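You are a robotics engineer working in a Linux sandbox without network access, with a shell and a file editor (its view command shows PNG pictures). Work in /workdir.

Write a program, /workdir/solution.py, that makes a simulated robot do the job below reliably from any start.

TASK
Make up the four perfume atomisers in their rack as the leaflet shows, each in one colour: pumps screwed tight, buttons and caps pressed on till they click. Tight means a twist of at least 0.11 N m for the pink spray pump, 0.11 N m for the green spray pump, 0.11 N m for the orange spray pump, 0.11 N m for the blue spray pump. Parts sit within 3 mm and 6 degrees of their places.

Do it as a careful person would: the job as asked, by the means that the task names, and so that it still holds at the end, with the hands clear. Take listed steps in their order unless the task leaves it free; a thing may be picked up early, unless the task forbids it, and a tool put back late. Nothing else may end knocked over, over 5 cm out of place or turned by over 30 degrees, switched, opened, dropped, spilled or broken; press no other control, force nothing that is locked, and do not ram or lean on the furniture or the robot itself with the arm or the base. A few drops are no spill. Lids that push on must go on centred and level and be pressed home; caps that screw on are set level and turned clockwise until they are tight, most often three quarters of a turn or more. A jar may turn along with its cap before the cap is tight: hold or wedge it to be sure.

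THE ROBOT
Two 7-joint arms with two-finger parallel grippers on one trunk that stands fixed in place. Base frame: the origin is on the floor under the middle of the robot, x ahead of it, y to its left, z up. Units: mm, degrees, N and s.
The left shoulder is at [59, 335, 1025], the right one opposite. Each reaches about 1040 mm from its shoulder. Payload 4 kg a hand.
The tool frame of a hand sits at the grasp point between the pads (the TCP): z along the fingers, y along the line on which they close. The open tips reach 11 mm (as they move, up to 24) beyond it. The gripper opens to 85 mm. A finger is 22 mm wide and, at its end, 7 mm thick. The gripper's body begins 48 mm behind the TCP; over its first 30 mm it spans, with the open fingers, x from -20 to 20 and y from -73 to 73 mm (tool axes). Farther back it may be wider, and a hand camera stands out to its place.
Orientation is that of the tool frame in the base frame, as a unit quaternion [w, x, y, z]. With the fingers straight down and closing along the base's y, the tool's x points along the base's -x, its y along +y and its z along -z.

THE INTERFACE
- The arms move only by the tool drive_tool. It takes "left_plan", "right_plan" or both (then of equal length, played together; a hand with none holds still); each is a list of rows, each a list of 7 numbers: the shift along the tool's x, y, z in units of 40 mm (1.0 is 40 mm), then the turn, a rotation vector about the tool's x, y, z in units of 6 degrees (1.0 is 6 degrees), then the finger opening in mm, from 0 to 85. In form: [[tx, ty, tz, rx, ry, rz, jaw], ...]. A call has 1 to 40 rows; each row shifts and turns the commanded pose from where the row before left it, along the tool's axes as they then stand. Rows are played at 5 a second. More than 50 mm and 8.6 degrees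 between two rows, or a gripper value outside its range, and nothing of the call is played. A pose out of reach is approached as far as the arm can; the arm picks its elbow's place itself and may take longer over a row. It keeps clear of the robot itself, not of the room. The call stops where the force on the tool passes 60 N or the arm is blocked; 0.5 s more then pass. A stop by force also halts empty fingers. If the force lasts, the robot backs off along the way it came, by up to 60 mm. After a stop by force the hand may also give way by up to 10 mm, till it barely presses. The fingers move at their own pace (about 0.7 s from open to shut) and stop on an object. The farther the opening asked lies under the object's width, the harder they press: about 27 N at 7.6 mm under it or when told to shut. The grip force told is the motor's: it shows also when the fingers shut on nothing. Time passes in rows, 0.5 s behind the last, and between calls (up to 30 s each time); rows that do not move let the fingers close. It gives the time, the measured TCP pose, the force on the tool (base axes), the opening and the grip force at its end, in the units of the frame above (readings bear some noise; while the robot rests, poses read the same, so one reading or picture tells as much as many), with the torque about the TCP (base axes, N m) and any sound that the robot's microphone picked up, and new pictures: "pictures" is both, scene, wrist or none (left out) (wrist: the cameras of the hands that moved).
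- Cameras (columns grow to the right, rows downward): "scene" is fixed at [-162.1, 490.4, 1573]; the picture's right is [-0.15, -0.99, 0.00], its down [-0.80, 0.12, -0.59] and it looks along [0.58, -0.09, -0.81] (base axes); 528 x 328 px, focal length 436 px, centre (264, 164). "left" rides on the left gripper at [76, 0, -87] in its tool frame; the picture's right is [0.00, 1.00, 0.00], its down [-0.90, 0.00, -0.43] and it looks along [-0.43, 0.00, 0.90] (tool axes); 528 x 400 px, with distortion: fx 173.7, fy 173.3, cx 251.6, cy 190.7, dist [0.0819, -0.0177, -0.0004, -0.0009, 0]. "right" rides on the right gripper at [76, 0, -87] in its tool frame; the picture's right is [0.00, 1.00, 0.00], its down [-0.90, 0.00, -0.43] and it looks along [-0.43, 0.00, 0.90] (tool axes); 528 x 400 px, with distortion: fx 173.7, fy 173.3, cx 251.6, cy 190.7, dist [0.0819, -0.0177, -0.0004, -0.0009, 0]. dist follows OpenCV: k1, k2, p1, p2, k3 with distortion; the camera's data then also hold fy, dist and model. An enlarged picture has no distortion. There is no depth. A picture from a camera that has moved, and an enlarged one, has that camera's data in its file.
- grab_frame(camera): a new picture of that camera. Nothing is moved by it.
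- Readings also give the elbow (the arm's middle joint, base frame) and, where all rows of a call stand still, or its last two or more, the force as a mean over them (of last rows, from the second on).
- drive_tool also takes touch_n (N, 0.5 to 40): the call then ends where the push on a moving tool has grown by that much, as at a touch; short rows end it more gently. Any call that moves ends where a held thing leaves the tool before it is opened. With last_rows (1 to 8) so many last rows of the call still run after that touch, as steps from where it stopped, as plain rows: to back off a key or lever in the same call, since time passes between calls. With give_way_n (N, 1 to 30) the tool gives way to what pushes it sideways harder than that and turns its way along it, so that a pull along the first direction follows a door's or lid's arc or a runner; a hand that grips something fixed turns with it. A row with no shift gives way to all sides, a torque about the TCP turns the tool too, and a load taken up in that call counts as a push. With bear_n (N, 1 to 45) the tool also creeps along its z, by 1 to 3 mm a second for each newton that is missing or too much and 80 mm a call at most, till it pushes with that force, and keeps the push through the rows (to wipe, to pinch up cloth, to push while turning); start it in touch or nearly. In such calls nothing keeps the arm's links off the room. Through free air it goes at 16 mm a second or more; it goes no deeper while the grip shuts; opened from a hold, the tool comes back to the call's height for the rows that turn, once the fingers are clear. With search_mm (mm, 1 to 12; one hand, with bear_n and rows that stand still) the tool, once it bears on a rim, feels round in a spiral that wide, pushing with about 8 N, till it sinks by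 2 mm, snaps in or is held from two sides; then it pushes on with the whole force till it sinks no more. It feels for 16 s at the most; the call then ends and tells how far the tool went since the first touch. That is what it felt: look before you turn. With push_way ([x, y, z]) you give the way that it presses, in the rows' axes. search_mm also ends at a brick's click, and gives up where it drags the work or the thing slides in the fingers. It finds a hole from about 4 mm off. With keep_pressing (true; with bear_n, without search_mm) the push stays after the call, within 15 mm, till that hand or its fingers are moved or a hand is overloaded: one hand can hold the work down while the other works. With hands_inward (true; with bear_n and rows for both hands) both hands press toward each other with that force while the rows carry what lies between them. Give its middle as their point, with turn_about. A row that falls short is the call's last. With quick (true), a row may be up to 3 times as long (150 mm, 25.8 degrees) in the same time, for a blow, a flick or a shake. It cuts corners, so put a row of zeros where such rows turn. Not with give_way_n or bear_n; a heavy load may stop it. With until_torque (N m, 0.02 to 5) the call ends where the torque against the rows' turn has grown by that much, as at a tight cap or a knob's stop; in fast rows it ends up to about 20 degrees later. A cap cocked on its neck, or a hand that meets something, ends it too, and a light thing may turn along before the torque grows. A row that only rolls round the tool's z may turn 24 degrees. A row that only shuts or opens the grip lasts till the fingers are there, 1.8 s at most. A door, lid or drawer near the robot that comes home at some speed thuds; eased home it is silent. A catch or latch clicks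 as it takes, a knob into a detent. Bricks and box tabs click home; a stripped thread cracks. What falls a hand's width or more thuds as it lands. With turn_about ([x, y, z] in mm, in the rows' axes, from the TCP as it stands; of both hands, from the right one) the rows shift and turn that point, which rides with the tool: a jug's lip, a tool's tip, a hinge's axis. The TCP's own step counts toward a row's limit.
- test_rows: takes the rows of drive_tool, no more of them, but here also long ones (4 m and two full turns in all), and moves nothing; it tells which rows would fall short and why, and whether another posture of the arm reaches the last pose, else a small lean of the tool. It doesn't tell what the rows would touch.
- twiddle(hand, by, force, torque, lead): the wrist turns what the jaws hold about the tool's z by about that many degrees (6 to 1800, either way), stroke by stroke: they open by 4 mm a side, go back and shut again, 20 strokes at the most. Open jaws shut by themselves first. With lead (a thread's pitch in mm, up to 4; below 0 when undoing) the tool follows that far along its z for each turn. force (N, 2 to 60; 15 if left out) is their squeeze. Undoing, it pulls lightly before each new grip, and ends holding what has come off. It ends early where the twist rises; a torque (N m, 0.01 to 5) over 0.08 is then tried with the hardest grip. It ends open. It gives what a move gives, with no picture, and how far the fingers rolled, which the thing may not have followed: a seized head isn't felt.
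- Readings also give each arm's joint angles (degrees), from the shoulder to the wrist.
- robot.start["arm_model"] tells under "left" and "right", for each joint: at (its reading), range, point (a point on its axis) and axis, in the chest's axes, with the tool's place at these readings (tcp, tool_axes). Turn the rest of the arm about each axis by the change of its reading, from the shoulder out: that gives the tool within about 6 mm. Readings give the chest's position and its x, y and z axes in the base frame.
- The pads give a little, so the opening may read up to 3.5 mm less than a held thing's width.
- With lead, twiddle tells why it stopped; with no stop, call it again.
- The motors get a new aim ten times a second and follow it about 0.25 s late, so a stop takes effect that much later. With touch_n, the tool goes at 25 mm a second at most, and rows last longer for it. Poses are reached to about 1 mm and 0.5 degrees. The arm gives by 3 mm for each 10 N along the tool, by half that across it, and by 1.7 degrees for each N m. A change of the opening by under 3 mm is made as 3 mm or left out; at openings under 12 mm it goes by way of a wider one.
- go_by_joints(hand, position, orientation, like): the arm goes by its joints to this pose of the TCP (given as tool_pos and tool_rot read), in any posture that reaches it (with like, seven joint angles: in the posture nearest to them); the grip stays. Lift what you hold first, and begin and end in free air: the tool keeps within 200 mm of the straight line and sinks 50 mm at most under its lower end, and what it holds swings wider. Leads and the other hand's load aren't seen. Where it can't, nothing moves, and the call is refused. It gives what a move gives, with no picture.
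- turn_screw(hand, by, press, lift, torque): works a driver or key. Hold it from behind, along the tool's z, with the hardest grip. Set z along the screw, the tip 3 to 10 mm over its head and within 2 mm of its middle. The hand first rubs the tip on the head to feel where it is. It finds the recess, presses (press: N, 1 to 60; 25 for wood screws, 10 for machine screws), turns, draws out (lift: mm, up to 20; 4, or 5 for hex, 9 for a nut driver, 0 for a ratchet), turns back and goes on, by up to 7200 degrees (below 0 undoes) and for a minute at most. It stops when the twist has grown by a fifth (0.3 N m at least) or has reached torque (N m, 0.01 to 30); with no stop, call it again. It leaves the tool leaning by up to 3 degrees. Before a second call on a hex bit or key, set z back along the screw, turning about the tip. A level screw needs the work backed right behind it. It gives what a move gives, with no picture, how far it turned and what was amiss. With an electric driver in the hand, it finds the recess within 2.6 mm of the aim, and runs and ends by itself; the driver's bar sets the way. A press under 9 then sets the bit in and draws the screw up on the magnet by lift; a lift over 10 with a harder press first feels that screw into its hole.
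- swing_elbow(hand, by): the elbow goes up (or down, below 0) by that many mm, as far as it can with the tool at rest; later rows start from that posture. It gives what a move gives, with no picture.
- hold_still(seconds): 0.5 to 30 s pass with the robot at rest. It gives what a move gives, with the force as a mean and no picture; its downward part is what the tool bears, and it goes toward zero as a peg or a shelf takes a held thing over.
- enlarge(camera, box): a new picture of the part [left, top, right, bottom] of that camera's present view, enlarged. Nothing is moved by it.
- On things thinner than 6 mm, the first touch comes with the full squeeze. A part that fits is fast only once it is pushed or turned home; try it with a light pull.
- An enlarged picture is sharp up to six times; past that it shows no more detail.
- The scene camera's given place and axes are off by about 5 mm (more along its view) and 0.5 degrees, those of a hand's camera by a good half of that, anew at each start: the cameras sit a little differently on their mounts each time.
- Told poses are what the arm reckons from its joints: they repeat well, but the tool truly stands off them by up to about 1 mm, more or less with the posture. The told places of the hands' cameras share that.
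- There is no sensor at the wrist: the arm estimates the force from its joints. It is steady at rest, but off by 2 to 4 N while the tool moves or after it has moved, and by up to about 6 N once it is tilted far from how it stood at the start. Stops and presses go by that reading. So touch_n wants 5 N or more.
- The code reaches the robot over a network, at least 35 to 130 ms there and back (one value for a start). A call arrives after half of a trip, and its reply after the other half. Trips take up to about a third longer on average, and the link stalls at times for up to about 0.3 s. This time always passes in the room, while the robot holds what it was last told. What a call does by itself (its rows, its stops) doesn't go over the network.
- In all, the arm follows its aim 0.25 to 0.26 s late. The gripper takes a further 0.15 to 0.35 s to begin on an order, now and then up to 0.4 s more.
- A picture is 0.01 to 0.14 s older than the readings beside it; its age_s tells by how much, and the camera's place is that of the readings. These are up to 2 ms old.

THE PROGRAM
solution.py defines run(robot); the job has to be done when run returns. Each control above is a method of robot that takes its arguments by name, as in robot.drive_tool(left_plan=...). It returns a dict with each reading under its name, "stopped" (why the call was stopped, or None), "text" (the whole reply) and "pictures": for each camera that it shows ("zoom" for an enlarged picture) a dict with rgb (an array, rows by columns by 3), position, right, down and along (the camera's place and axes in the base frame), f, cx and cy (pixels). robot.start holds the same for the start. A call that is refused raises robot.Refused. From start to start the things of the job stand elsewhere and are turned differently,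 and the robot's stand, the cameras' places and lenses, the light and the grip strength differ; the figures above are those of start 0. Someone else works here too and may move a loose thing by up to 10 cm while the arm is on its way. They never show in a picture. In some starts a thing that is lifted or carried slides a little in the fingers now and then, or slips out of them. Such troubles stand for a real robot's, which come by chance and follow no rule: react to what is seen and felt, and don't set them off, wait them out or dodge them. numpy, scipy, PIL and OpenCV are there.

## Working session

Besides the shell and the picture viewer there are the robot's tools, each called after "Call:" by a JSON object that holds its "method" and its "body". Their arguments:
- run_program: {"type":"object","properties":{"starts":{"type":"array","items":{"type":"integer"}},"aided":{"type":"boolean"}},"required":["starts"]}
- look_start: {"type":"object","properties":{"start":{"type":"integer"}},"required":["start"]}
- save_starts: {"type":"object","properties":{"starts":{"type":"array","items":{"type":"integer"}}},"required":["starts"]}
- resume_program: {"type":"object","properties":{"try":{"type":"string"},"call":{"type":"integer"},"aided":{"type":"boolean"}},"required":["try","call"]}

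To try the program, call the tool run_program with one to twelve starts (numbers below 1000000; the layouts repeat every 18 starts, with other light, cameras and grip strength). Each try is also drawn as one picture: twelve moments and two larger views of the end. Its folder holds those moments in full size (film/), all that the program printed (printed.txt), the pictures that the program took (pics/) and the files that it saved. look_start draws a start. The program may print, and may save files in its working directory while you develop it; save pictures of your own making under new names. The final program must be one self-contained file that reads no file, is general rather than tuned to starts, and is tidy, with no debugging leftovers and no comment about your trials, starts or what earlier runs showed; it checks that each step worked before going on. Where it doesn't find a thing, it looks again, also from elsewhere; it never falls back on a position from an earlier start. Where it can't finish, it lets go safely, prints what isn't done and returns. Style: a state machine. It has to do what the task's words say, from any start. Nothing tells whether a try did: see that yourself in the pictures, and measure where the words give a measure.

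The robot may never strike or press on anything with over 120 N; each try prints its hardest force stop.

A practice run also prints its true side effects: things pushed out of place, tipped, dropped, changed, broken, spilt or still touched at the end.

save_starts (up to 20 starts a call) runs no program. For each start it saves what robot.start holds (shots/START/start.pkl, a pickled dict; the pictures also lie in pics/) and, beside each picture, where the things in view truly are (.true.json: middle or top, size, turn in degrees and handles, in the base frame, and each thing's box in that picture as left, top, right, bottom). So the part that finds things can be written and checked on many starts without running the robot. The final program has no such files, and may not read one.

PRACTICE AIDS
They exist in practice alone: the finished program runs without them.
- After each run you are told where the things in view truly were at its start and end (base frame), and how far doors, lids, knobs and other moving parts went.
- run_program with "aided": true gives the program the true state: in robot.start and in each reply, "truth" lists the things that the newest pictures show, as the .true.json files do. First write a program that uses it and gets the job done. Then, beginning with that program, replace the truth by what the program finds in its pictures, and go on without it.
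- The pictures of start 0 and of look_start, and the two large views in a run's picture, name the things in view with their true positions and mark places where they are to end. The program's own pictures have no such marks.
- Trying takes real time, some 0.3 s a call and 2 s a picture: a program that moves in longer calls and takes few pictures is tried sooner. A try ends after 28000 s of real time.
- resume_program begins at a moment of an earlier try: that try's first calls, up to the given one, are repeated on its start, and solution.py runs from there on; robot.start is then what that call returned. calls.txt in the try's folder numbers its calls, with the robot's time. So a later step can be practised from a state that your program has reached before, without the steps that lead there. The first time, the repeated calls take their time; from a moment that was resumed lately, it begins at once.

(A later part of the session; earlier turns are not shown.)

Call:
{"method": "run_program", "body": {"starts": [100,101,102,103,104,105,106,107,108,109,110,111], "aided": false}}

```text
start 100: the program ran to its end; ended at 1230 s after 675 calls; force stops 0; side effects: none; picture: runs/022_start100/film.png
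truly, at the start (base frame, mm): pink perfume vial middle [592.0, -224.0, 788.0], turned 32.0 degrees; green perfume vial middle [453.0, -363.0, 788.0], turned 66.0 degrees; orange perfume vial middle [376.0, -450.0, 788.0], turned -31.0 degrees; blue perfume vial middle [537.0, -364.0, 788.0], turned -146.0 degrees; pink spray pump middle [335.0, -664.0, 798.0], turned -135.0 degrees; pink spray button middle [390.0, -381.0, 763.0], turned -40.0 degrees; pink atomiser cap middle [567.0, -551.0, 771.0], turned -119.0 degrees; green spray pump middle [257.0, -742.0, 798.0], turned -135.0 degrees; green spray button middle [527.0, -587.0, 763.0], turned 72.0 degrees; green atomiser cap middle [351.0, -732.0, 771.0], turned -128.0 degrees; orange spray pump middle [374.0, -625.0, 798.0], turned -135.0 degrees; orange spray button middle [464.0, -448.0, 763.0], turned 29.0 degrees; orange atomiser cap middle [327.0, -515.0, 771.0], turned -107.0 degrees; blue spray pump middle [296.0, -703.0, 798.0], turned -135.0 degrees; blue spray button middle [470.0, -411.0, 763.0], turned -69.0 degrees; blue atomiser cap middle [190.0, -670.0, 771.0], turned -90.0 degrees
truly, at the end (base frame, mm): pink perfume vial middle [581.0, -445.0, 798.0], turned -136.0 degrees; green perfume vial middle [535.0, -489.0, 798.0], turned -136.0 degrees; orange perfume vial middle [489.0, -535.0, 798.0], turned -136.0 degrees; blue perfume vial middle [444.0, -579.0, 798.0], turned -135.0 degrees; pink spray pump middle [581.0, -445.0, 814.0], turned -104.0 degrees; pink spray button middle [581.0, -445.0, 849.0], turned -134.0 degrees; pink atomiser cap middle [581.0, -445.0, 847.0], turned -102.0 degrees; green spray pump middle [535.0, -489.0, 814.0], turned -95.0 degrees; green spray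 button middle [535.0, -489.0, 849.0], turned -135.0 degrees; green atomiser cap middle [535.0, -489.0, 847.0], turned -87.0 degrees; orange spray pump middle [489.0, -535.0, 814.0], turned -116.0 degrees; orange spray button middle [489.0, -535.0, 849.0], turned -135.0 degrees; orange atomiser cap middle [489.0, -535.0, 847.0], turned -27.0 degrees; blue spray pump middle [444.0, -579.0, 814.0], turned -108.0 degrees; blue atomiser cap middle [444.0, -579.0, 847.0], turned -47.0 degrees; atomiser rack middle [506.0, -506.0, 772.0], turned -135.0 degrees
All four atomisers are made up.

start 101: the program ran to its end; ended at 1302 s after 741 calls; force stops 0; side effects: none; picture: runs/022_start101/film.png
truly, at the start (base frame, mm): pink perfume vial middle [577.0, 77.0, 788.0], turned -169.0 degrees; green perfume vial middle [749.0, 168.0, 788.0], turned -179.0 degrees; orange perfume vial middle [642.0, 383.0, 754.0], turned 68.0 degrees; blue perfume vial middle [582.0, 133.0, 788.0], turned -74.0 degrees; pink spray pump middle [706.0, -283.0, 798.0], turned -90.0 degrees; pink atomiser cap middle [617.0, -14.0, 771.0], turned 108.0 degrees; green spray pump middle [706.0, -393.0, 798.0], turned -90.0 degrees; green spray button middle [785.0, -117.0, 763.0], turned 30.0 degrees; green atomiser cap middle [624.0, -75.0, 771.0], turned 165.0 degrees; orange spray pump middle [706.0, -228.0, 798.0], turned -90.0 degrees; orange spray button middle [602.0, 194.0, 763.0], turned 150.0 degrees; orange atomiser cap middle [588.0, -403.0, 771.0], turned 93.0 degrees; blue spray pump middle [706.0, -338.0, 798.0], turned -90.0 degrees; blue spray button middle [760.0, 240.0, 763.0], turned -73.0 degrees; blue atomiser cap middle [562.0, -155.0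, 771.0], turned 42.0 degrees; atomiser rack middle [716.0, -50.0, 772.0], turned -90.0 degrees
truly, at the end (base frame, mm): pink perfume vial middle [725.0, 46.0, 798.0], turned -91.0 degrees; green perfume vial middle [725.0, -19.0, 798.0], turned -91.0 degrees; orange perfume vial middle [724.0, -82.0, 798.0], turned -92.0 degrees; blue perfume vial middle [724.0, -146.0, 798.0], turned -90.0 degrees; pink spray pump middle [725.0, 46.0, 814.0], turned -62.0 degrees; pink atomiser cap middle [725.0, 46.0, 847.0], turned 107.0 degrees; green spray pump middle [725.0, -19.0, 814.0], turned -66.0 degrees; green atomiser cap middle [725.0, -19.0, 847.0], turned 167.0 degrees; orange spray pump middle [724.0, -82.0, 814.0], turned -86.0 degrees; orange spray button middle [724.0, -82.0, 849.0], turned -90.0 degrees; orange atomiser cap middle [724.0, -82.0, 847.0], turned 128.0 degrees; blue spray pump middle [724.0, -146.0, 814.0], turned -74.0 degrees; blue spray button middle [724.0, -146.0, 849.0], turned -90.0 degrees; blue atomiser cap middle [724.0, -146.0, 847.0], turned 44.0 degrees; purple pyjama shorts middle [840.0, 536.0, 773.0], its own corners (two of the hem, then the upper outer ends) [[794.0, 546.0, 741.0], [803.0, 417.0, 741.0], [907.0, 418.0, 746.0], [933.0, 566.0, 742.0]], the middle of its top edge [860.0, 460.0, 741.0], 18% lying open
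All four atomisers are made up.

start 102: the program ran to its end; ended at 1243 s after 703 calls; force stops 0; side effects: none; picture: runs/022_start102/film.png
truly, at the start (base frame, mm): pink perfume vial middle [556.0, 328.0, 754.0], turned -68.0 degrees; green perfume vial middle [736.0, 237.0, 788.0], turned 130.0 degrees; orange perfume vial middle [561.0, 38.0, 788.0], turned -159.0 degrees; blue perfume vial middle [587.0, -27.0, 788.0], turned 6.0 degrees; pink spray pump middle [706.0, -333.0, 798.0], turned -90.0 degrees; pink spray button middle [552.0, 126.0, 763.0], turned -54.0 degrees; pink atomiser cap middle [646.0, -65.0, 771.0], turned -34.0 degrees; green spray pump middle [706.0, -443.0, 798.0], turned -90.0 degrees; green spray button middle [543.0, -175.0, 763.0], turned -132.0 degrees; green atomiser cap middle [634.0, -177.0, 771.0], turned -122.0 degrees; orange spray pump middle [706.0, -278.0, 798.0], turned -90.0 degrees; orange spray button middle [558.0, 183.0, 763.0], turned -84.0 degrees; orange atomiser cap middle [799.0, -369.0, 771.0], turned -127.0 degrees; blue spray pump middle [706.0, -388.0, 798.0], turned -90.0 degrees; blue spray button middle [705.0, 88.0, 763.0], turned -76.0 degrees; blue atomiser cap middle [562.0, -102.0, 771.0], turned 69.0 degrees
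truly, at the end (base frame, mm): pink perfume vial middle [726.0, -4.0, 798.0], turned -91.0 degrees; green perfume vial middle [725.0, -68.0, 798.0], turned -91.0 degrees; orange perfume vial middle [724.0, -133.0, 798.0], turned -91.0 degrees; blue perfume vial middle [724.0, -197.0, 798.0], turned -91.0 degrees; pink spray pump middle [726.0, -4.0, 814.0], turned -64.0 degrees; pink spray button middle [726.0, -4.0, 849.0], turned -89.0 degrees; pink atomiser cap middle [726.0, -4.0, 847.0], turned -8.0 degrees; green spray pump middle [725.0, -68.0, 814.0], turned -54.0 degrees; green spray button middle [725.0, -68.0, 849.0], turned -90.0 degrees; green atomiser cap middle [725.0, -68.0, 847.0], turned -116.0 degrees; orange spray pump middle [724.0, -133.0, 814.0], turned -74.0 degrees; orange spray button middle [724.0, -133.0, 849.0], turned -91.0 degrees; orange atomiser cap middle [724.0, -133.0, 847.0], turned -110.0 degrees; blue spray pump middle [724.0, -197.0, 814.0], turned -79.0 degrees; blue spray button middle [724.0, -197.0, 849.0], turned -90.0 degrees; blue atomiser cap middle [724.0, -197.0, 847.0], turned 51.0 degrees
All four atomisers are made up.

start 103: the program ran to its end; ended at 1312 s after 708 calls; force stops 0; side effects: none; picture: runs/022_start103/film.png
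truly, at the start (base frame, mm): pink perfume vial middle [660.0, 345.0, 788.0], turned 86.0 degrees; green perfume vial middle [591.0, 395.0, 788.0], turned 130.0 degrees; orange perfume vial middle [645.0, 95.0, 788.0], turned 140.0 degrees; blue perfume vial middle [581.0, 141.0, 788.0], turned 98.0 degrees; pink spray pump middle [706.0, -133.0, 798.0], turned -90.0 degrees; pink spray button middle [654.0, -12.0, 763.0], turned 55.0 degrees; pink atomiser cap middle [754.0, -279.0, 753.0], turned 142.0 degrees; green spray pump middle [706.0, -243.0, 798.0], turned -90.0 degrees; green spray button middle [791.0, 346.0, 763.0], turned 10.0 degrees; green atomiser cap middle [588.0, 203.0, 771.0], turned -153.0 degrees; orange spray pump middle [706.0, -78.0, 798.0], turned -90.0 degrees; orange spray button middle [756.0, 378.0, 763.0], turned 13.0 degrees; orange atomiser cap middle [568.0, 2.0, 771.0], turned -133.0 degrees; blue spray pump middle [706.0, -188.0, 798.0], turned -90.0 degrees; blue spray button middle [631.0, 477.0, 745.0], turned 16.0 degrees; blue atomiser cap middle [570.0, -234.0, 771.0], turned 135.0 degrees
truly, at the end (base frame, mm): pink perfume vial middle [725.0, 195.0, 798.0], turned -91.0 degrees; green perfume vial middle [725.0, 132.0, 798.0], turned -90.0 degrees; orange perfume vial middle [724.0, 67.0, 798.0], turned -90.0 degrees; blue perfume vial middle [724.0, 3.0, 798.0], turned -92.0 degrees; pink spray pump middle [725.0, 195.0, 814.0], turned -67.0 degrees; pink spray button middle [725.0, 195.0, 849.0], turned -89.0 degrees; pink atomiser cap middle [725.0, 195.0, 847.0], turned 90.0 degrees; green spray pump middle [725.0, 132.0, 814.0], turned -72.0 degrees; green spray button middle [725.0, 132.0, 849.0], turned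 -90.0 degrees; green atomiser cap middle [725.0, 132.0, 847.0], turned -155.0 degrees; orange spray pump middle [724.0, 67.0, 814.0], turned -74.0 degrees; orange spray button middle [724.0, 67.0, 849.0], turned -90.0 degrees; orange atomiser cap middle [724.0, 67.0, 847.0], turned -124.0 degrees; blue spray pump middle [724.0, 3.0, 814.0], turned -82.0 degrees; blue spray button middle [724.0, 3.0, 849.0], turned -90.0 degrees; blue atomiser cap middle [724.0, 3.0, 847.0], turned 145.0 degrees
All four atomisers are made up.

start 104: the program ran to its end; ended at 1201 s after 675 calls; force stops 0; side effects: none; picture: runs/022_start104/film.png
truly, at the start (base frame, mm): pink perfume vial middle [789.0, 109.0, 788.0], turned 22.0 degrees; green perfume vial middle [743.0, 254.0, 788.0], turned 9.0 degrees; orange perfume vial middle [724.0, 133.0, 788.0], turned -140.0 degrees; blue perfume vial middle [737.0, 201.0, 788.0], turned -149.0 degrees; pink spray pump middle [706.0, -333.0, 798.0], turned -90.0 degrees; pink spray button middle [651.0, -123.0, 763.0], turned -16.0 degrees; pink atomiser cap middle [622.0, -60.0, 771.0], turned -178.0 degrees; green spray pump middle [706.0, -443.0, 798.0], turned -90.0 degrees; green spray button middle [660.0, 278.0, 745.0], turned 71.0 degrees; green atomiser cap middle [634.0, -371.0, 771.0], turned 116.0 degrees; orange spray pump middle [706.0, -278.0, 798.0], turned -90.0 degrees; orange spray button middle [583.0, 5.0, 763.0], turned -29.0 degrees; orange atomiser cap middle [796.0, -342.0, 771.0], turned -72.0 degrees; blue spray pump middle [706.0, -388.0, 798.0], turned -90.0 degrees; blue spray button middle [580.0, 79.0, 763.0], turned 130.0 degrees; blue atomiser cap middle [573.0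, -264.0, 771.0], turned 14.0 degrees
truly, at the end (base frame, mm): pink perfume vial middle [724.0, -3.0, 798.0], turned -90.0 degrees; green perfume vial middle [724.0, -67.0, 798.0], turned -91.0 degrees; orange perfume vial middle [724.0, -130.0, 798.0], turned -90.0 degrees; blue perfume vial middle [724.0, -195.0, 798.0], turned -90.0 degrees; pink spray pump middle [724.0, -3.0, 814.0], turned -64.0 degrees; pink spray button middle [724.0, -3.0, 849.0], turned -91.0 degrees; pink atomiser cap middle [724.0, -3.0, 847.0], turned 178.0 degrees; green spray button middle [724.0, -67.0, 849.0], turned -91.0 degrees; green atomiser cap middle [724.0, -67.0, 847.0], turned 137.0 degrees; orange spray pump middle [724.0, -130.0, 814.0], turned -73.0 degrees; orange spray button middle [724.0, -130.0, 849.0], turned -90.0 degrees; orange atomiser cap middle [724.0, -130.0, 847.0], turned -56.0 degrees; blue spray pump middle [724.0, -195.0, 814.0], turned -79.0 degrees; blue spray button middle [724.0, -195.0, 849.0], turned -91.0 degrees; blue atomiser cap middle [724.0, -195.0, 847.0], turned 25.0 degrees; purple pyjama shorts middle [840.0, 486.0, 773.0], its own corners (two of the hem, then the upper outer ends) [[794.0, 496.0, 741.0], [803.0, 367.0, 741.0], [907.0, 368.0, 746.0], [933.0, 516.0, 742.0]], the middle of its top edge [860.0, 410.0, 741.0], 18% lying open
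All four atomisers are made up.

start 105: the program ran to its end; ended at 1327 s after 740 calls; force stops 0; side effects: none; picture: runs/022_start105/film.png
truly, at the start (base frame, mm): pink perfume vial middle [614.0, -1.0, 788.0], turned -109.0 degrees; green perfume vial middle [588.0, 291.0, 788.0], turned -139.0 degrees; orange perfume vial middle [643.0, -84.0, 788.0], turned -97.0 degrees; blue perfume vial middle [755.0, 245.0, 788.0], turned 121.0 degrees; pink spray pump middle [706.0, -233.0, 798.0], turned -90.0 degrees; pink spray button middle [668.0, 240.0, 763.0], turned -90.0 degrees; pink atomiser cap middle [784.0, -328.0, 771.0], turned 112.0 degrees; green spray pump middle [706.0, -343.0, 798.0], turned -90.0 degrees; green spray button middle [569.0, 223.0, 763.0], turned 80.0 degrees; green atomiser cap middle [569.0, -80.0, 771.0], turned 160.0 degrees; orange spray pump middle [706.0, -178.0, 798.0], turned -90.0 degrees; orange spray button middle [606.0, 353.0, 763.0], turned -24.0 degrees; orange atomiser cap middle [610.0, -413.0, 753.0], turned 139.0 degrees; blue spray pump middle [706.0, -288.0, 798.0], turned -90.0 degrees; blue spray button middle [607.0, 227.0, 763.0], turned 17.0 degrees; blue atomiser cap middle [630.0, -245.0, 771.0], turned 122.0 degrees
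truly, at the end (base frame, mm): pink perfume vial middle [724.0, 96.0, 798.0], turned -90.0 degrees; green perfume vial middle [724.0, 31.0, 798.0], turned -90.0 degrees; orange perfume vial middle [724.0, -33.0, 798.0], turned -90.0 degrees; blue perfume vial middle [724.0, -96.0, 798.0], turned -91.0 degrees; pink spray pump middle [724.0, 96.0, 814.0], turned -74.0 degrees; pink spray button middle [724.0, 96.0, 849.0], turned -90.0 degrees; pink atomiser cap middle [724.0, 96.0, 847.0], turned 144.0 degrees; green spray pump middle [724.0, 31.0, 814.0], turned -61.0 degrees; green spray button middle [724.0, 31.0, 849.0], turned -90.0 degrees; green atomiser cap middle [724.0, 31.0, 847.0], turned -177.0 degrees; orange spray pump middle [724.0, -33.0, 814.0], turned -80.0 degrees; orange spray button middle [724.0, -33.0, 849.0], turned -89.0 degrees; orange atomiser cap middle [724.0, -33.0, 847.0], turned -137.0 degrees; blue spray pump middle [724.0, -96.0, 814.0], turned -72.0 degrees; blue spray button middle [724.0, -96.0, 849.0], turned -88.0 degrees; blue atomiser cap middle [724.0, -96.0, 847.0], turned 127.0 degrees
All four atomisers are made up.

start 106: the program ran to its end; ended at 1328 s after 719 calls; force stops 0; side effects: none; picture: runs/022_start106/film.png
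truly, at the start (base frame, mm): pink perfume vial middle [551.0, 192.0, 788.0], turned 101.0 degrees; green perfume vial middle [805.0, 57.0, 788.0], turned -92.0 degrees; orange perfume vial middle [754.0, 186.0, 788.0], turned -166.0 degrees; blue perfume vial middle [589.0, 120.0, 788.0], turned -129.0 degrees; pink spray pump middle [706.0, -333.0, 798.0], turned -90.0 degrees; pink spray button middle [559.0, 77.0, 763.0], turned 151.0 degrees; pink atomiser cap middle [637.0, -215.0, 771.0], turned 29.0 degrees; green spray pump middle [706.0, -443.0, 798.0], turned -90.0 degrees; green spray button middle [770.0, 146.0, 763.0], turned 141.0 degrees; green atomiser cap middle [641.0, 12.0, 771.0], turned 156.0 degrees; orange spray pump middle [706.0, -278.0, 798.0], turned -90.0 degrees; orange spray button middle [624.0, -28.0, 763.0], turned 102.0 degrees; orange atomiser cap middle [550.0, -187.0, 771.0], turned 148.0 degrees; blue spray pump middle [706.0, -388.0, 798.0], turned -90.0 degrees; blue spray button middle [576.0, 242.0, 763.0], turned 177.0 degrees; blue atomiser cap middle [588.0, -142.0, 771.0], turned 13.0 degrees
truly, at the end (base frame, mm): pink perfume vial middle [725.0, -3.0, 798.0], turned -91.0 degrees; green perfume vial middle [724.0, -67.0, 798.0], turned -90.0 degrees; orange perfume vial middle [724.0, -131.0, 798.0], turned -91.0 degrees; blue perfume vial middle [724.0, -195.0, 798.0], turned -90.0 degrees; pink spray pump middle [725.0, -3.0, 814.0], turned -65.0 degrees; pink spray button middle [725.0, -3.0, 849.0], turned -89.0 degrees; pink atomiser cap middle [725.0, -3.0, 847.0], turned 40.0 degrees; green spray pump middle [724.0, -67.0, 814.0], turned -54.0 degrees; green spray button middle [724.0, -67.0, 849.0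], turned -91.0 degrees; green atomiser cap middle [724.0, -67.0, 847.0], turned 148.0 degrees; orange spray pump middle [724.0, -131.0, 814.0], turned -75.0 degrees; orange spray button middle [724.0, -131.0, 849.0], turned -89.0 degrees; orange atomiser cap middle [724.0, -131.0, 847.0], turned 164.0 degrees; blue spray pump middle [724.0, -195.0, 814.0], turned -78.0 degrees; blue spray button middle [724.0, -195.0, 849.0], turned -88.0 degrees; blue atomiser cap middle [724.0, -195.0, 847.0], turned 9.0 degrees
All four atomisers are made up.

start 107: the program ran to its end; ended at 1316 s after 737 calls; force stops 0; side effects: none; picture: runs/022_start107/film.png
truly, at the start (base frame, mm): pink perfume vial middle [565.0, -292.0, 788.0], turned -62.0 degrees; green perfume vial middle [750.0, -285.0, 788.0], turned 15.0 degrees; orange perfume vial middle [485.0, -297.0, 788.0], turned -177.0 degrees; blue perfume vial middle [775.0, -35.0, 754.0], turned -41.0 degrees; pink spray pump middle [405.0, -593.0, 798.0], turned -135.0 degrees; pink spray button middle [719.0, -217.0, 763.0], turned 26.0 degrees; pink atomiser cap middle [383.0, -517.0, 771.0], turned -158.0 degrees; green spray pump middle [328.0, -671.0, 798.0], turned -135.0 degrees; green spray button middle [627.0, -507.0, 763.0], turned -7.0 degrees; green atomiser cap middle [527.0, -347.0, 771.0], turned 20.0 degrees; orange spray pump middle [444.0, -554.0, 798.0], turned -135.0 degrees; orange spray button middle [832.0, -244.0, 763.0], turned 33.0 degrees; orange atomiser cap middle [243.0, -577.0, 771.0], turned -160.0 degrees; blue spray pump middle [367.0, -632.0, 798.0], turned -135.0 degrees; blue spray button middle [662.0, -191.0, 763.0], turned 168.0 degrees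; blue atomiser cap middle [388.0, -675.0, 771.0], turned -65.0 degrees
truly, at the end (base frame, mm): pink perfume vial middle [652.0, -373.0, 798.0], turned -137.0 degrees; green perfume vial middle [607.0, -418.0, 798.0], turned -135.0 degrees; orange perfume vial middle [561.0, -463.0, 798.0], turned -136.0 degrees; blue perfume vial middle [515.0, -508.0, 798.0], turned -136.0 degrees; pink spray pump middle [652.0, -373.0, 814.0], turned -111.0 degrees; pink spray button middle [652.0, -373.0, 849.0], turned -134.0 degrees; pink atomiser cap middle [652.0, -373.0, 847.0], turned -133.0 degrees; green spray pump middle [607.0, -418.0, 814.0], turned -99.0 degrees; green spray button middle [607.0, -418.0, 849.0], turned -135.0 degrees; green atomiser cap middle [607.0, -418.0, 847.0], turned 12.0 degrees; orange spray pump middle [561.0, -463.0, 814.0], turned -120.0 degrees; orange atomiser cap middle [561.0, -463.0, 847.0], turned 156.0 degrees; blue spray pump middle [515.0, -508.0, 814.0], turned -112.0 degrees; blue spray button middle [515.0, -508.0, 849.0], turned -134.0 degrees; blue atomiser cap middle [515.0, -508.0, 847.0], turned -42.0 degrees; atomiser rack middle [578.0, -435.0, 772.0], turned -135.0 degrees
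blue vial, SET_DOWN: something is in its way
green button, PICK: it is no longer where it was
All four atomisers are made up.

start 108: the program ran to its end; ended at 1321 s after 736 calls; force stops 0; side effects: none; picture: runs/022_start108/film.png
truly, at the start (base frame, mm): pink perfume vial middle [362.0, 533.0, 788.0], turned 48.0 degrees; green perfume vial middle [151.0, 631.0, 788.0], turned 53.0 degrees; orange perfume vial middle [499.0, 302.0, 788.0], turned -168.0 degrees; blue perfume vial middle [396.0, 701.0, 788.0], turned 51.0 degrees; pink spray pump middle [664.0, 334.0, 798.0], turned -45.0 degrees; pink spray button middle [190.0, 601.0, 763.0], turned 147.0 degrees; pink atomiser cap middle [670.0, 408.0, 771.0], turned 91.0 degrees; green spray pump middle [742.0, 257.0, 798.0], turned -45.0 degrees; green spray button middle [476.0, 453.0, 763.0], turned -22.0 degrees; green atomiser cap middle [418.0, 402.0, 771.0], turned -92.0 degrees; orange spray pump middle [625.0, 373.0, 798.0], turned -45.0 degrees; orange spray button middle [336.0, 793.0, 763.0], turned 70.0 degrees; orange atomiser cap middle [489.0, 371.0, 771.0], turned -130.0 degrees; blue spray pump middle [703.0, 295.0, 798.0], turned -45.0 degrees; blue spray button middle [337.0, 678.0, 763.0], turned 0.0 degrees; blue atomiser cap middle [843.0, 255.0, 753.0], turned -23.0 degrees
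truly, at the end (base frame, mm): pink perfume vial middle [445.0, 579.0, 798.0], turned -45.0 degrees; green perfume vial middle [490.0, 533.0, 798.0], turned -45.0 degrees; orange perfume vial middle [535.0, 488.0, 798.0], turned -45.0 degrees; blue perfume vial middle [581.0, 443.0, 798.0], turned -46.0 degrees; pink spray button middle [445.0, 579.0, 849.0], turned -43.0 degrees; green spray button middle [490.0, 533.0, 849.0], turned -45.0 degrees; green atomiser cap middle [490.0, 533.0, 847.0], turned -82.0 degrees; orange spray pump middle [535.0, 488.0, 814.0], turned -27.0 degrees; orange spray button middle [535.0, 488.0, 849.0], turned -50.0 degrees; orange atomiser cap middle [535.0, 488.0, 847.0], turned -113.0 degrees; blue spray pump middle [581.0, 443.0, 814.0], turned -33.0 degrees; blue spray button middle [581.0, 443.0, 849.0], turned -45.0 degrees; blue atomiser cap middle [581.0, 443.0, 847.0], turned 37.0 degrees; atomiser rack middle [507.0, 505.0, 772.0], turned -45.0 degrees; atomiser work board middle [485.0, 485.0, 771.0], turned -45.0 degrees; atomiser leaflet middle [693.0, 758.0, 873.0], turned -52.0 degrees
blue vial, INSERT: the left arm was stopped: stopped in row 4 (left hand): the held thing left the tool; the commanded pose is now the measured one
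All four atomisers are made up.

start 109: the program ran to its end; ended at 1386 s after 752 calls; force stops 0; side effects: none; picture: runs/022_start109/film.png
truly, at the start (base frame, mm): pink perfume vial middle [565.0, 176.0, 788.0], turned 121.0 degrees; green perfume vial middle [636.0, 12.0, 788.0], turned 62.0 degrees; orange perfume vial middle [551.0, -60.0, 788.0], turned 47.0 degrees; blue perfume vial middle [670.0, 191.0, 788.0], turned 89.0 degrees; pink spray pump middle [706.0, -333.0, 798.0], turned -90.0 degrees; pink atomiser cap middle [560.0, -214.0, 771.0], turned -130.0 degrees; green spray pump middle [706.0, -443.0, 798.0], turned -90.0 degrees; green spray button middle [623.0, 236.0, 763.0], turned 175.0 degrees; green atomiser cap middle [755.0, -305.0, 771.0], turned 46.0 degrees; orange spray pump middle [706.0, -278.0, 798.0], turned -90.0 degrees; orange spray button middle [558.0, 240.0, 763.0], turned 33.0 degrees; orange atomiser cap middle [658.0, -414.0, 771.0], turned -179.0 degrees; blue spray pump middle [706.0, -388.0, 798.0], turned -90.0 degrees; blue spray button middle [551.0, -111.0, 763.0], turned -72.0 degrees; blue atomiser cap middle [606.0, -348.0, 771.0], turned 21.0 degrees; atomiser work board middle [686.0, -100.0, 771.0], turned -90.0 degrees
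truly, at the end (base frame, mm): pink perfume vial middle [725.0, -5.0, 798.0], turned -90.0 degrees; green perfume vial middle [725.0, -69.0, 798.0], turned -91.0 degrees; orange perfume vial middle [724.0, -133.0, 798.0], turned -91.0 degrees; blue perfume vial middle [724.0, -197.0, 798.0], turned -91.0 degrees; pink spray pump middle [725.0, -5.0, 814.0], turned -64.0 degrees; pink atomiser cap middle [725.0, -5.0, 847.0], turned -118.0 degrees; green spray pump middle [725.0, -69.0, 814.0], turned -69.0 degrees; green atomiser cap middle [725.0, -69.0, 847.0], turned 67.0 degrees; orange spray pump middle [724.0, -133.0, 814.0], turned -73.0 degrees; orange spray button middle [724.0, -133.0, 849.0], turned -90.0 degrees; orange atomiser cap middle [724.0, -133.0, 847.0], turned -149.0 degrees; blue spray pump middle [724.0, -197.0, 814.0], turned -79.0 degrees; blue spray button middle [724.0, -197.0, 849.0], turned -88.0 degrees; blue atomiser cap middle [724.0, -197.0, 847.0], turned 33.0 degrees; purple pyjama shorts middle [840.0, 486.0, 773.0], its own corners (two of the hem, then the upper outer ends) [[794.0, 496.0, 741.0], [803.0, 367.0, 741.0], [907.0, 368.0, 746.0], [933.0, 516.0, 742.0]], the middle of its top edge [860.0, 410.0, 741.0], 18% lying open
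blue vial, CHECK: it doesn't face the front
All four atomisers are made up.

start 110: the program ran to its end; ended at 1328 s after 715 calls; force stops 0; side effects: none; picture: runs/022_start110/film.png
truly, at the start (base frame, mm): pink perfume vial middle [681.0, 224.0, 788.0], turned 176.0 degrees; green perfume vial middle [627.0, 84.0, 788.0], turned -96.0 degrees; orange perfume vial middle [576.0, 209.0, 788.0], turned 141.0 degrees; blue perfume vial middle [758.0, 164.0, 788.0], turned 170.0 degrees; pink spray pump middle [706.0, -283.0, 798.0], turned -90.0 degrees; pink spray button middle [550.0, 2.0, 763.0], turned -145.0 degrees; pink atomiser cap middle [548.0, -210.0, 771.0], turned 46.0 degrees; green spray pump middle [706.0, -393.0, 798.0], turned -90.0 degrees; green spray button middle [747.0, 218.0, 763.0], turned -179.0 degrees; green atomiser cap middle [609.0, -300.0, 771.0], turned -47.0 degrees; orange spray pump middle [706.0, -228.0, 798.0], turned -90.0 degrees; orange spray button middle [586.0, 122.0, 763.0], turned -112.0 degrees; orange atomiser cap middle [538.0, -306.0, 771.0], turned -17.0 degrees; blue spray pump middle [706.0, -338.0, 798.0], turned -90.0 degrees; blue spray button middle [617.0, -44.0, 763.0], turned -106.0 degrees; blue atomiser cap middle [798.0, -293.0, 771.0], turned 168.0 degrees
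truly, at the end (base frame, mm): pink perfume vial middle [725.0, 47.0, 798.0], turned -90.0 degrees; green perfume vial middle [725.0, -18.0, 798.0], turned -90.0 degrees; orange perfume vial middle [712.0, -81.0, 800.0], turned -90.0 degrees; blue perfume vial middle [724.0, -146.0, 798.0], turned -90.0 degrees; pink spray pump middle [725.0, 47.0, 814.0], turned -61.0 degrees; pink spray button middle [725.0, 47.0, 849.0], turned -90.0 degrees; pink atomiser cap middle [725.0, 47.0, 847.0], turned 61.0 degrees; green spray pump middle [725.0, -18.0, 814.0], turned -65.0 degrees; green spray button middle [725.0, -18.0, 849.0], turned -90.0 degrees; green atomiser cap middle [725.0, -18.0, 847.0], turned -21.0 degrees; orange spray pump middle [706.0, -228.0, 798.0], turned -90.0 degrees; orange spray button middle [586.0, 122.0, 763.0], turned -112.0 degrees; orange atomiser cap middle [538.0, -306.0, 771.0], turned -17.0 degrees; blue spray pump middle [724.0, -146.0, 814.0], turned -74.0 degrees; blue spray button middle [724.0, -146.0, 849.0], turned -90.0 degrees; blue atomiser cap middle [724.0, -146.0, 847.0], turned -176.0 degrees
orange vial, CHECK: it isn't in its place
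orange vial, FACE: it is no longer where it was
orange vial, FACE: it is no longer where it was
blue vial, PICK: the right arm was stopped: stopped in row 3 (right hand): the held thing left the tool; the commanded pose is now the measured one
orange vial, FACE: it is no longer where it was
orange vial, FACE: it is no longer where it was
orange vial, FACE: it is no longer where it was
orange vial, FACE: it is no longer where it was
orange vial, FACE: it is no longer where it was
Not done: the orange vial; it is no longer where it was.
Not done: the orange pump; it was not begun.
Not done: the orange button; it was not begun.
Not done: the orange cap; it was not begun.

start 111: the program ran to its end; ended at 1274 s after 710 calls; force stops 0; side effects: none; picture: runs/022_start111/film.png
truly, at the start (base frame, mm): pink perfume vial middle [337.0, 820.0, 788.0], turned 107.0 degrees; green perfume vial middle [272.0, 935.0, 754.0], turned 44.0 degrees; orange perfume vial middle [382.0, 571.0, 788.0], turned 67.0 degrees; blue perfume vial middle [225.0, 611.0, 788.0], turned -102.0 degrees; pink spray pump middle [664.0, 405.0, 798.0], turned -45.0 degrees; pink spray button middle [166.0, 749.0, 763.0], turned -133.0 degrees; pink atomiser cap middle [719.0, 196.0, 753.0], turned 115.0 degrees; green spray pump middle [742.0, 327.0, 798.0], turned -45.0 degrees; green spray button middle [344.0, 649.0, 763.0], turned -36.0 degrees; green atomiser cap middle [451.0, 492.0, 771.0], turned 179.0 degrees; orange spray pump middle [625.0, 444.0, 798.0], turned -45.0 degrees; orange spray button middle [378.0, 621.0, 763.0], turned 127.0 degrees; orange atomiser cap middle [622.0, 580.0, 771.0], turned 91.0 degrees; blue spray pump middle [703.0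, 366.0, 798.0], turned -45.0 degrees; blue spray button middle [351.0, 718.0, 763.0], turned 117.0 degrees; blue atomiser cap middle [774.0, 381.0, 771.0], turned -9.0 degrees
truly, at the end (base frame, mm): pink perfume vial middle [445.0, 651.0, 798.0], turned -47.0 degrees; green perfume vial middle [490.0, 606.0, 798.0], turned -45.0 degrees; orange perfume vial middle [535.0, 560.0, 798.0], turned -46.0 degrees; blue perfume vial middle [580.0, 514.0, 798.0], turned -46.0 degrees; pink spray pump middle [445.0, 651.0, 814.0], turned -7.0 degrees; pink spray button middle [445.0, 651.0, 849.0], turned -46.0 degrees; pink atomiser cap middle [445.0, 651.0, 847.0], turned -128.0 degrees; green spray pump middle [490.0, 606.0, 814.0], turned -12.0 degrees; green spray button middle [490.0, 606.0, 849.0], turned -45.0 degrees; green atomiser cap middle [490.0, 606.0, 847.0], turned -163.0 degrees; orange spray pump middle [535.0, 560.0, 814.0], turned -35.0 degrees; orange spray button middle [535.0, 560.0, 849.0], turned -43.0 degrees; orange atomiser cap middle [535.0, 560.0, 847.0], turned 89.0 degrees; blue spray pump middle [580.0, 514.0, 814.0], turned -25.0 degrees; blue spray button middle [580.0, 514.0, 849.0], turned -44.0 degrees; blue atomiser cap middle [580.0, 514.0, 847.0], turned -5.0 degrees
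All four atomisers are made up.
```

View /workdir/runs/022_start110/film.png

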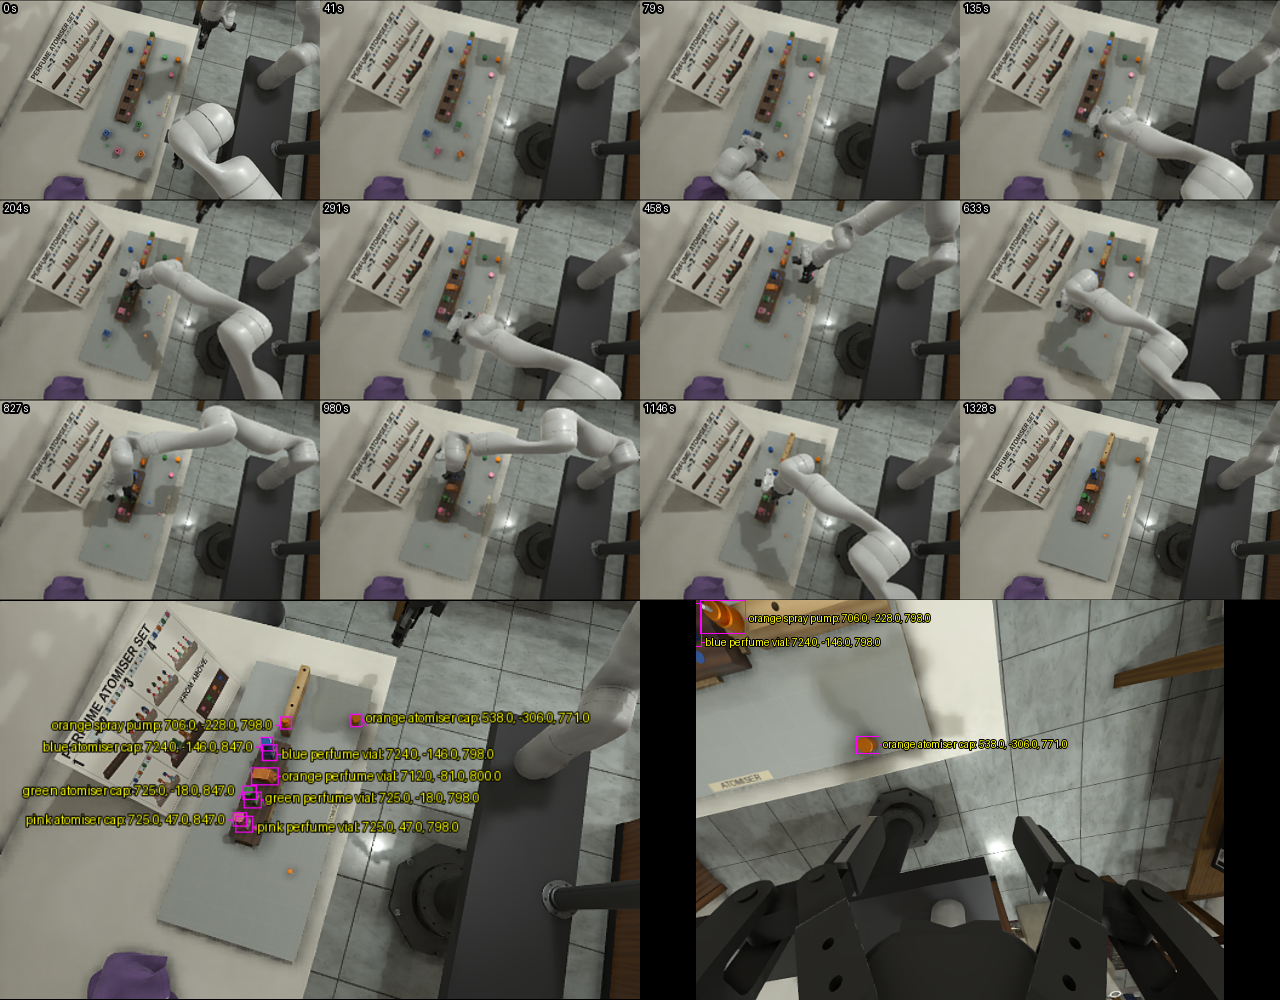

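```bash
cd /workdir; cp -r src /tmp/src022; ls runs/022_start110 runs/022_start110/pics | head -30; sed -n 1,110p runs/022_start110/calls.txt | cut -c1-170
```

```text
runs/022_start110:
calls.txt
film
film.png
pics
printed.txt
solution.py

runs/022_start110/pics:
000_left.json
000_left.png
000_right.json
000_right.png
000_scene.json
000_scene.png
001_zoom.json
001_zoom.png
002_zoom.json
002_zoom.png
007_zoom.json
007_zoom.png
009_zoom.json
009_zoom.png
012_zoom.json
012_zoom.png
016_zoom.json
016_zoom.png
018_zoom.json
018_zoom.png
022_zoom.json
1 0.1 s enlarge
2 0.2 s enlarge
3 7.1 s drive_tool
4 12.9 s drive_tool
5 13.1 s enlarge
6 16.4 s drive_tool
7 16.6 s enlarge
8 18.7 s drive_tool
9 18.8 s enlarge
10 22.4 s drive_tool
11 25.8 s drive_tool
12 26.0 s enlarge
13 28.1 s drive_tool
14 28.2 s enlarge
15 32.4 s drive_tool
16 36.6 s drive_tool
17 36.8 s enlarge
18 41.1 s drive_tool
19 43.6 s drive_tool
20 43.7 s enlarge
21 47.8 s drive_tool
22 48.0 s enlarge
23 53.7 s drive_tool
24 55.7 s drive_tool
25 55.8 s enlarge
26 58.9 s drive_tool
27 62.3 s drive_tool
28 62.4 s enlarge
29 63.5 s enlarge
30 66.2 s drive_tool
31 66.4 s enlarge
32 69.8 s drive_tool
33 70.0 s enlarge
34 73.5 s drive_tool
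35 73.7 s enlarge
36 74.7 s drive_tool
37 77.1 s drive_tool
38 78.9 s drive_tool
39 80.1 s drive_tool
40 84.7 s drive_tool
41 84.8 s enlarge
42 85.1 s enlarge
43 88.6 s drive_tool
44 89.6 s drive_tool
45 90.4 s drive_tool
46 93.7 s drive_tool
47 110.9 s drive_tool
48 112.6 s drive_tool
49 113.8 s drive_tool
50 115.0 s hold_still
51 115.8 s drive_tool
52 118.9 s drive_tool
53 119.1 s enlarge
54 121.0 s drive_tool
55 121.2 s enlarge
56 121.9 s enlarge
57 124.9 s drive_tool
58 125.1 s enlarge
59 127.9 s drive_tool
60 128.1 s enlarge
61 129.1 s drive_tool
62 131.7 s drive_tool
63 133.7 s drive_tool
64 134.9 s drive_tool
65 137.5 s drive_tool
66 137.7 s enlarge
67 138.0 s enlarge
68 141.5 s drive_tool
69 142.3 s drive_tool
70 143.2 s drive_tool
71 146.0 s drive_tool
72 147.2 s drive_tool
73 148.4 s drive_tool
74 151.5 s drive_tool
75 151.6 s enlarge
76 154.5 s drive_tool
77 154.7 s enlarge
78 155.0 s enlarge
79 157.8 s drive_tool
80 158.0 s enlarge
81 161.3 s drive_tool
82 161.4 s enlarge
83 166.6 s drive_tool
84 166.7 s enlarge
85 167.7 s drive_tool
86 170.3 s drive_tool
87 172.1 s drive_tool
88 173.3 s drive_tool
89 178.7 s drive_tool
90 178.9 s enlarge
91 179.2 s enlarge
92 182.8 s drive_tool
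93 183.7 s drive_tool
94 184.5 s drive_tool
95 186.8 s drive_tool
96 204.0 s drive_tool
97 206.2 s drive_tool
98 207.3 s hold_still
99 208.2 s drive_tool
100 208.3 s enlarge
101 208.7 s enlarge
102 212.3 s drive_tool
103 213.2 s drive_tool
104 214.0 s drive_tool
105 216.1 s drive_tool
106 233.3 s drive_tool
107 235.0 s drive_tool
108 236.3 s drive_tool
109 237.4 s hold_still
110 238.3 s drive_tool
```

```bash
cd /workdir && cat > dev/pm.py <<'EOF'
import sys,glob,json
from PIL import Image,ImageDraw
d=sys.argv[1]; ns=[int(x) for x in sys.argv[2:]]; cols=3 if len(ns)>4 else 2; W,H=(440,333) if cols==3 else (528,400)
im=Image.new('RGB',(cols*W,((len(ns)+cols-1)//cols)*H))
for k,n in enumerate(ns):
    f=glob.glob(f'/workdir/runs/{d}/pics/{n:03d}_*.png')
    if not f: continue
    p=Image.open(f[0]).convert('RGB').resize((W,H)); ImageDraw.Draw(p).text((4,4),str(n),fill='yellow'); im.paste(p,(k%cols*W,k//cols*H))
im.save('/workdir/dev/a.png')
EOF
python3 dev/pm.py 022_start110 41 42 53 66 67 90 91 100 101; sed -n 110,135p runs/022_start110/calls.txt | tr '\n' ';'; cat runs/022_start110/pics/090_zoom.json | head -c 900; ls runs/022_start110/pics | grep png | tr '\n' ' ' | sed 's/_zoom.png//g' | cut -c1-400
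```

```text
110 238.3 s drive_tool;111 243.5 s drive_tool;112 247.7 s drive_tool;113 247.8 s enlarge;114 249.7 s drive_tool;115 249.8 s enlarge;116 251.0 s hold_still;117 252.1 s hold_still;118 253.3 s hold_still;119 254.1 s drive_tool;120 255.6 s drive_tool;121 257.8 s drive_tool;122 257.9 s enlarge;123 258.3 s enlarge;124 261.8 s drive_tool;125 261.9 s enlarge;126 263.1 s hold_still;127 264.3 s hold_still;128 265.4 s hold_still;129 266.2 s drive_tool;130 267.8 s drive_tool;131 270.2 s drive_tool;132 270.3 s enlarge;133 270.8 s enlarge;134 273.6 s drive_tool;135 273.7 s enlarge;000_left.png 000_right.png 000_scene.png 001 002 007 009 012 016 018 022 026 029 033 037 038 041 043 046 054 055 069 071 072 074 077 084 085 095 097 098 100 103 105 112 113 124 125 140 142 149 150 153 160 161 163 172 173 176 178 180 187 193 194 196 200 212 213 215 217 219 226 227 235 238 239 241 248 249 251 259 260 262 263 265 266 268 270 274 276 281 282 284 292 293 296 298 300 304 306 308 309 311cat: runs/022_start110/pics/090_zoom.json: No such file or directory
```

View /workdir/dev/a.png

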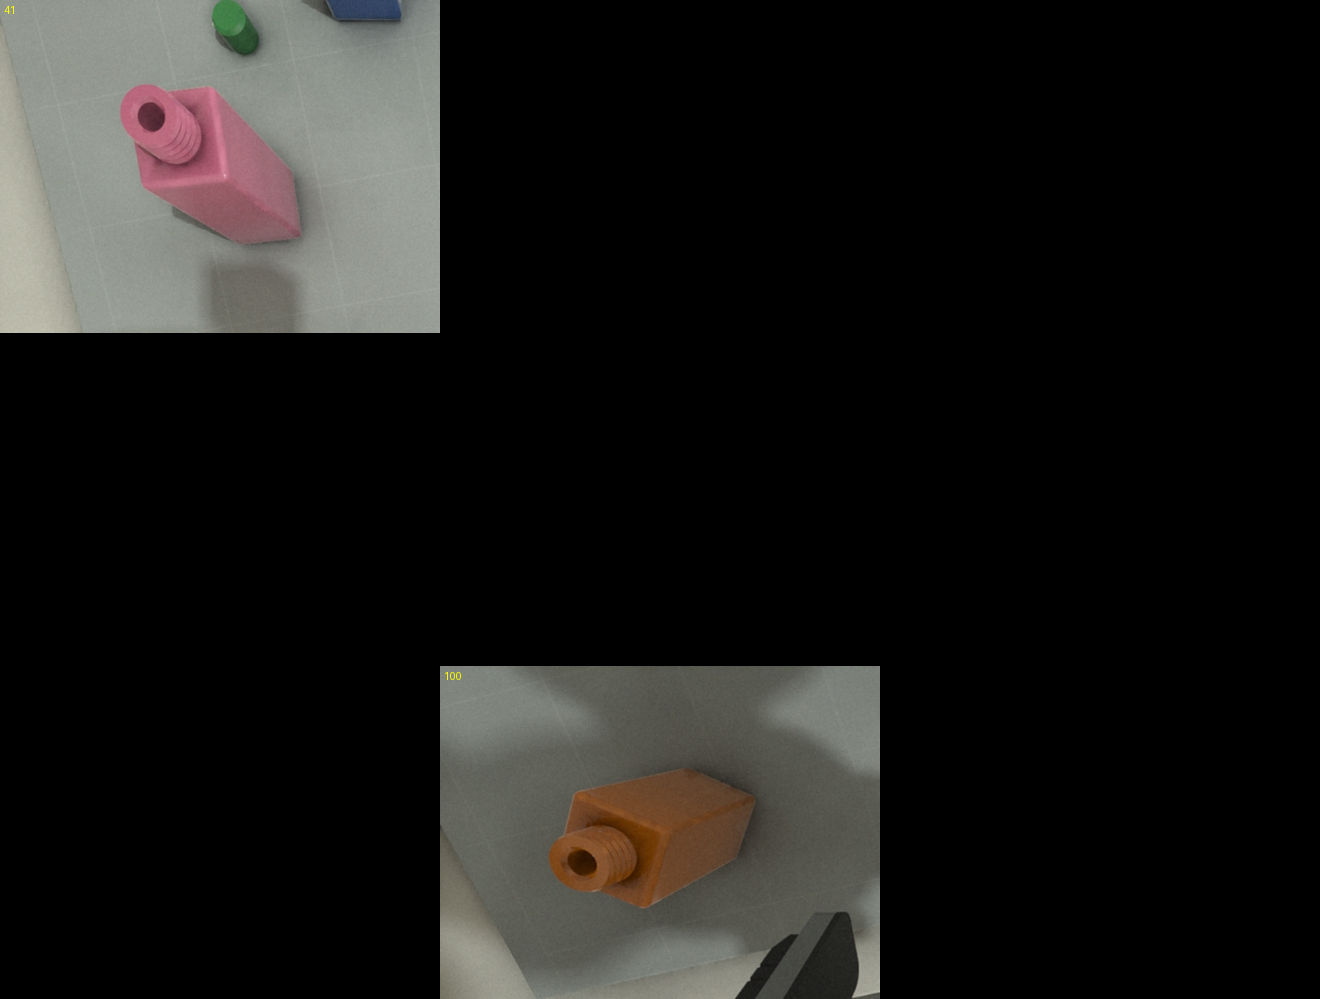

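```bash
cd /workdir && cat > dev/pm.py <<'EOF'
import sys,glob,json,os
from PIL import Image,ImageDraw
def picmap(d):
    calls=[int(l.split()[0]) for l in open(f'/workdir/runs/{d}/calls.txt') if 'enlarge' in l]
    fs=sorted(glob.glob(f'/workdir/runs/{d}/pics/*_zoom.png'),key=lambda f:int(os.path.basename(f).split('_')[0]))
    return dict(zip(calls,fs))
if __name__=='__main__':
    d=sys.argv[1]; M=picmap(d); ns=[int(x) for x in sys.argv[2:]]; cols=3 if len(ns)>4 else 2; W,H=(440,333) if cols==3 else (528,400)
    im=Image.new('RGB',(cols*W,((len(ns)+cols-1)//cols)*H))
    for k,n in enumerate(ns):
        p=Image.open(M[n]).convert('RGB').resize((W,H)); ImageDraw.Draw(p).text((4,4),str(n),fill='yellow'); im.paste(p,(k%cols*W,k//cols*H))
    im.save('/workdir/dev/a.png')
EOF
python3 dev/pm.py 022_start110 41 42 53 66 90 91 100 101 113; cat runs/022_start110/pics/112_zoom.json | tr -d ' \n' | head -c 900
```

```text
{"position":[693.6,-80.1,1019.7],"right":[0.0028,-1.0,0.008],"down":[-0.9969,-0.0035,-0.079],"along":[0.0791,-0.0077,-0.9969],"f":558.4,"cx":263.9,"cy":98.6,"age_s":0.019}
```

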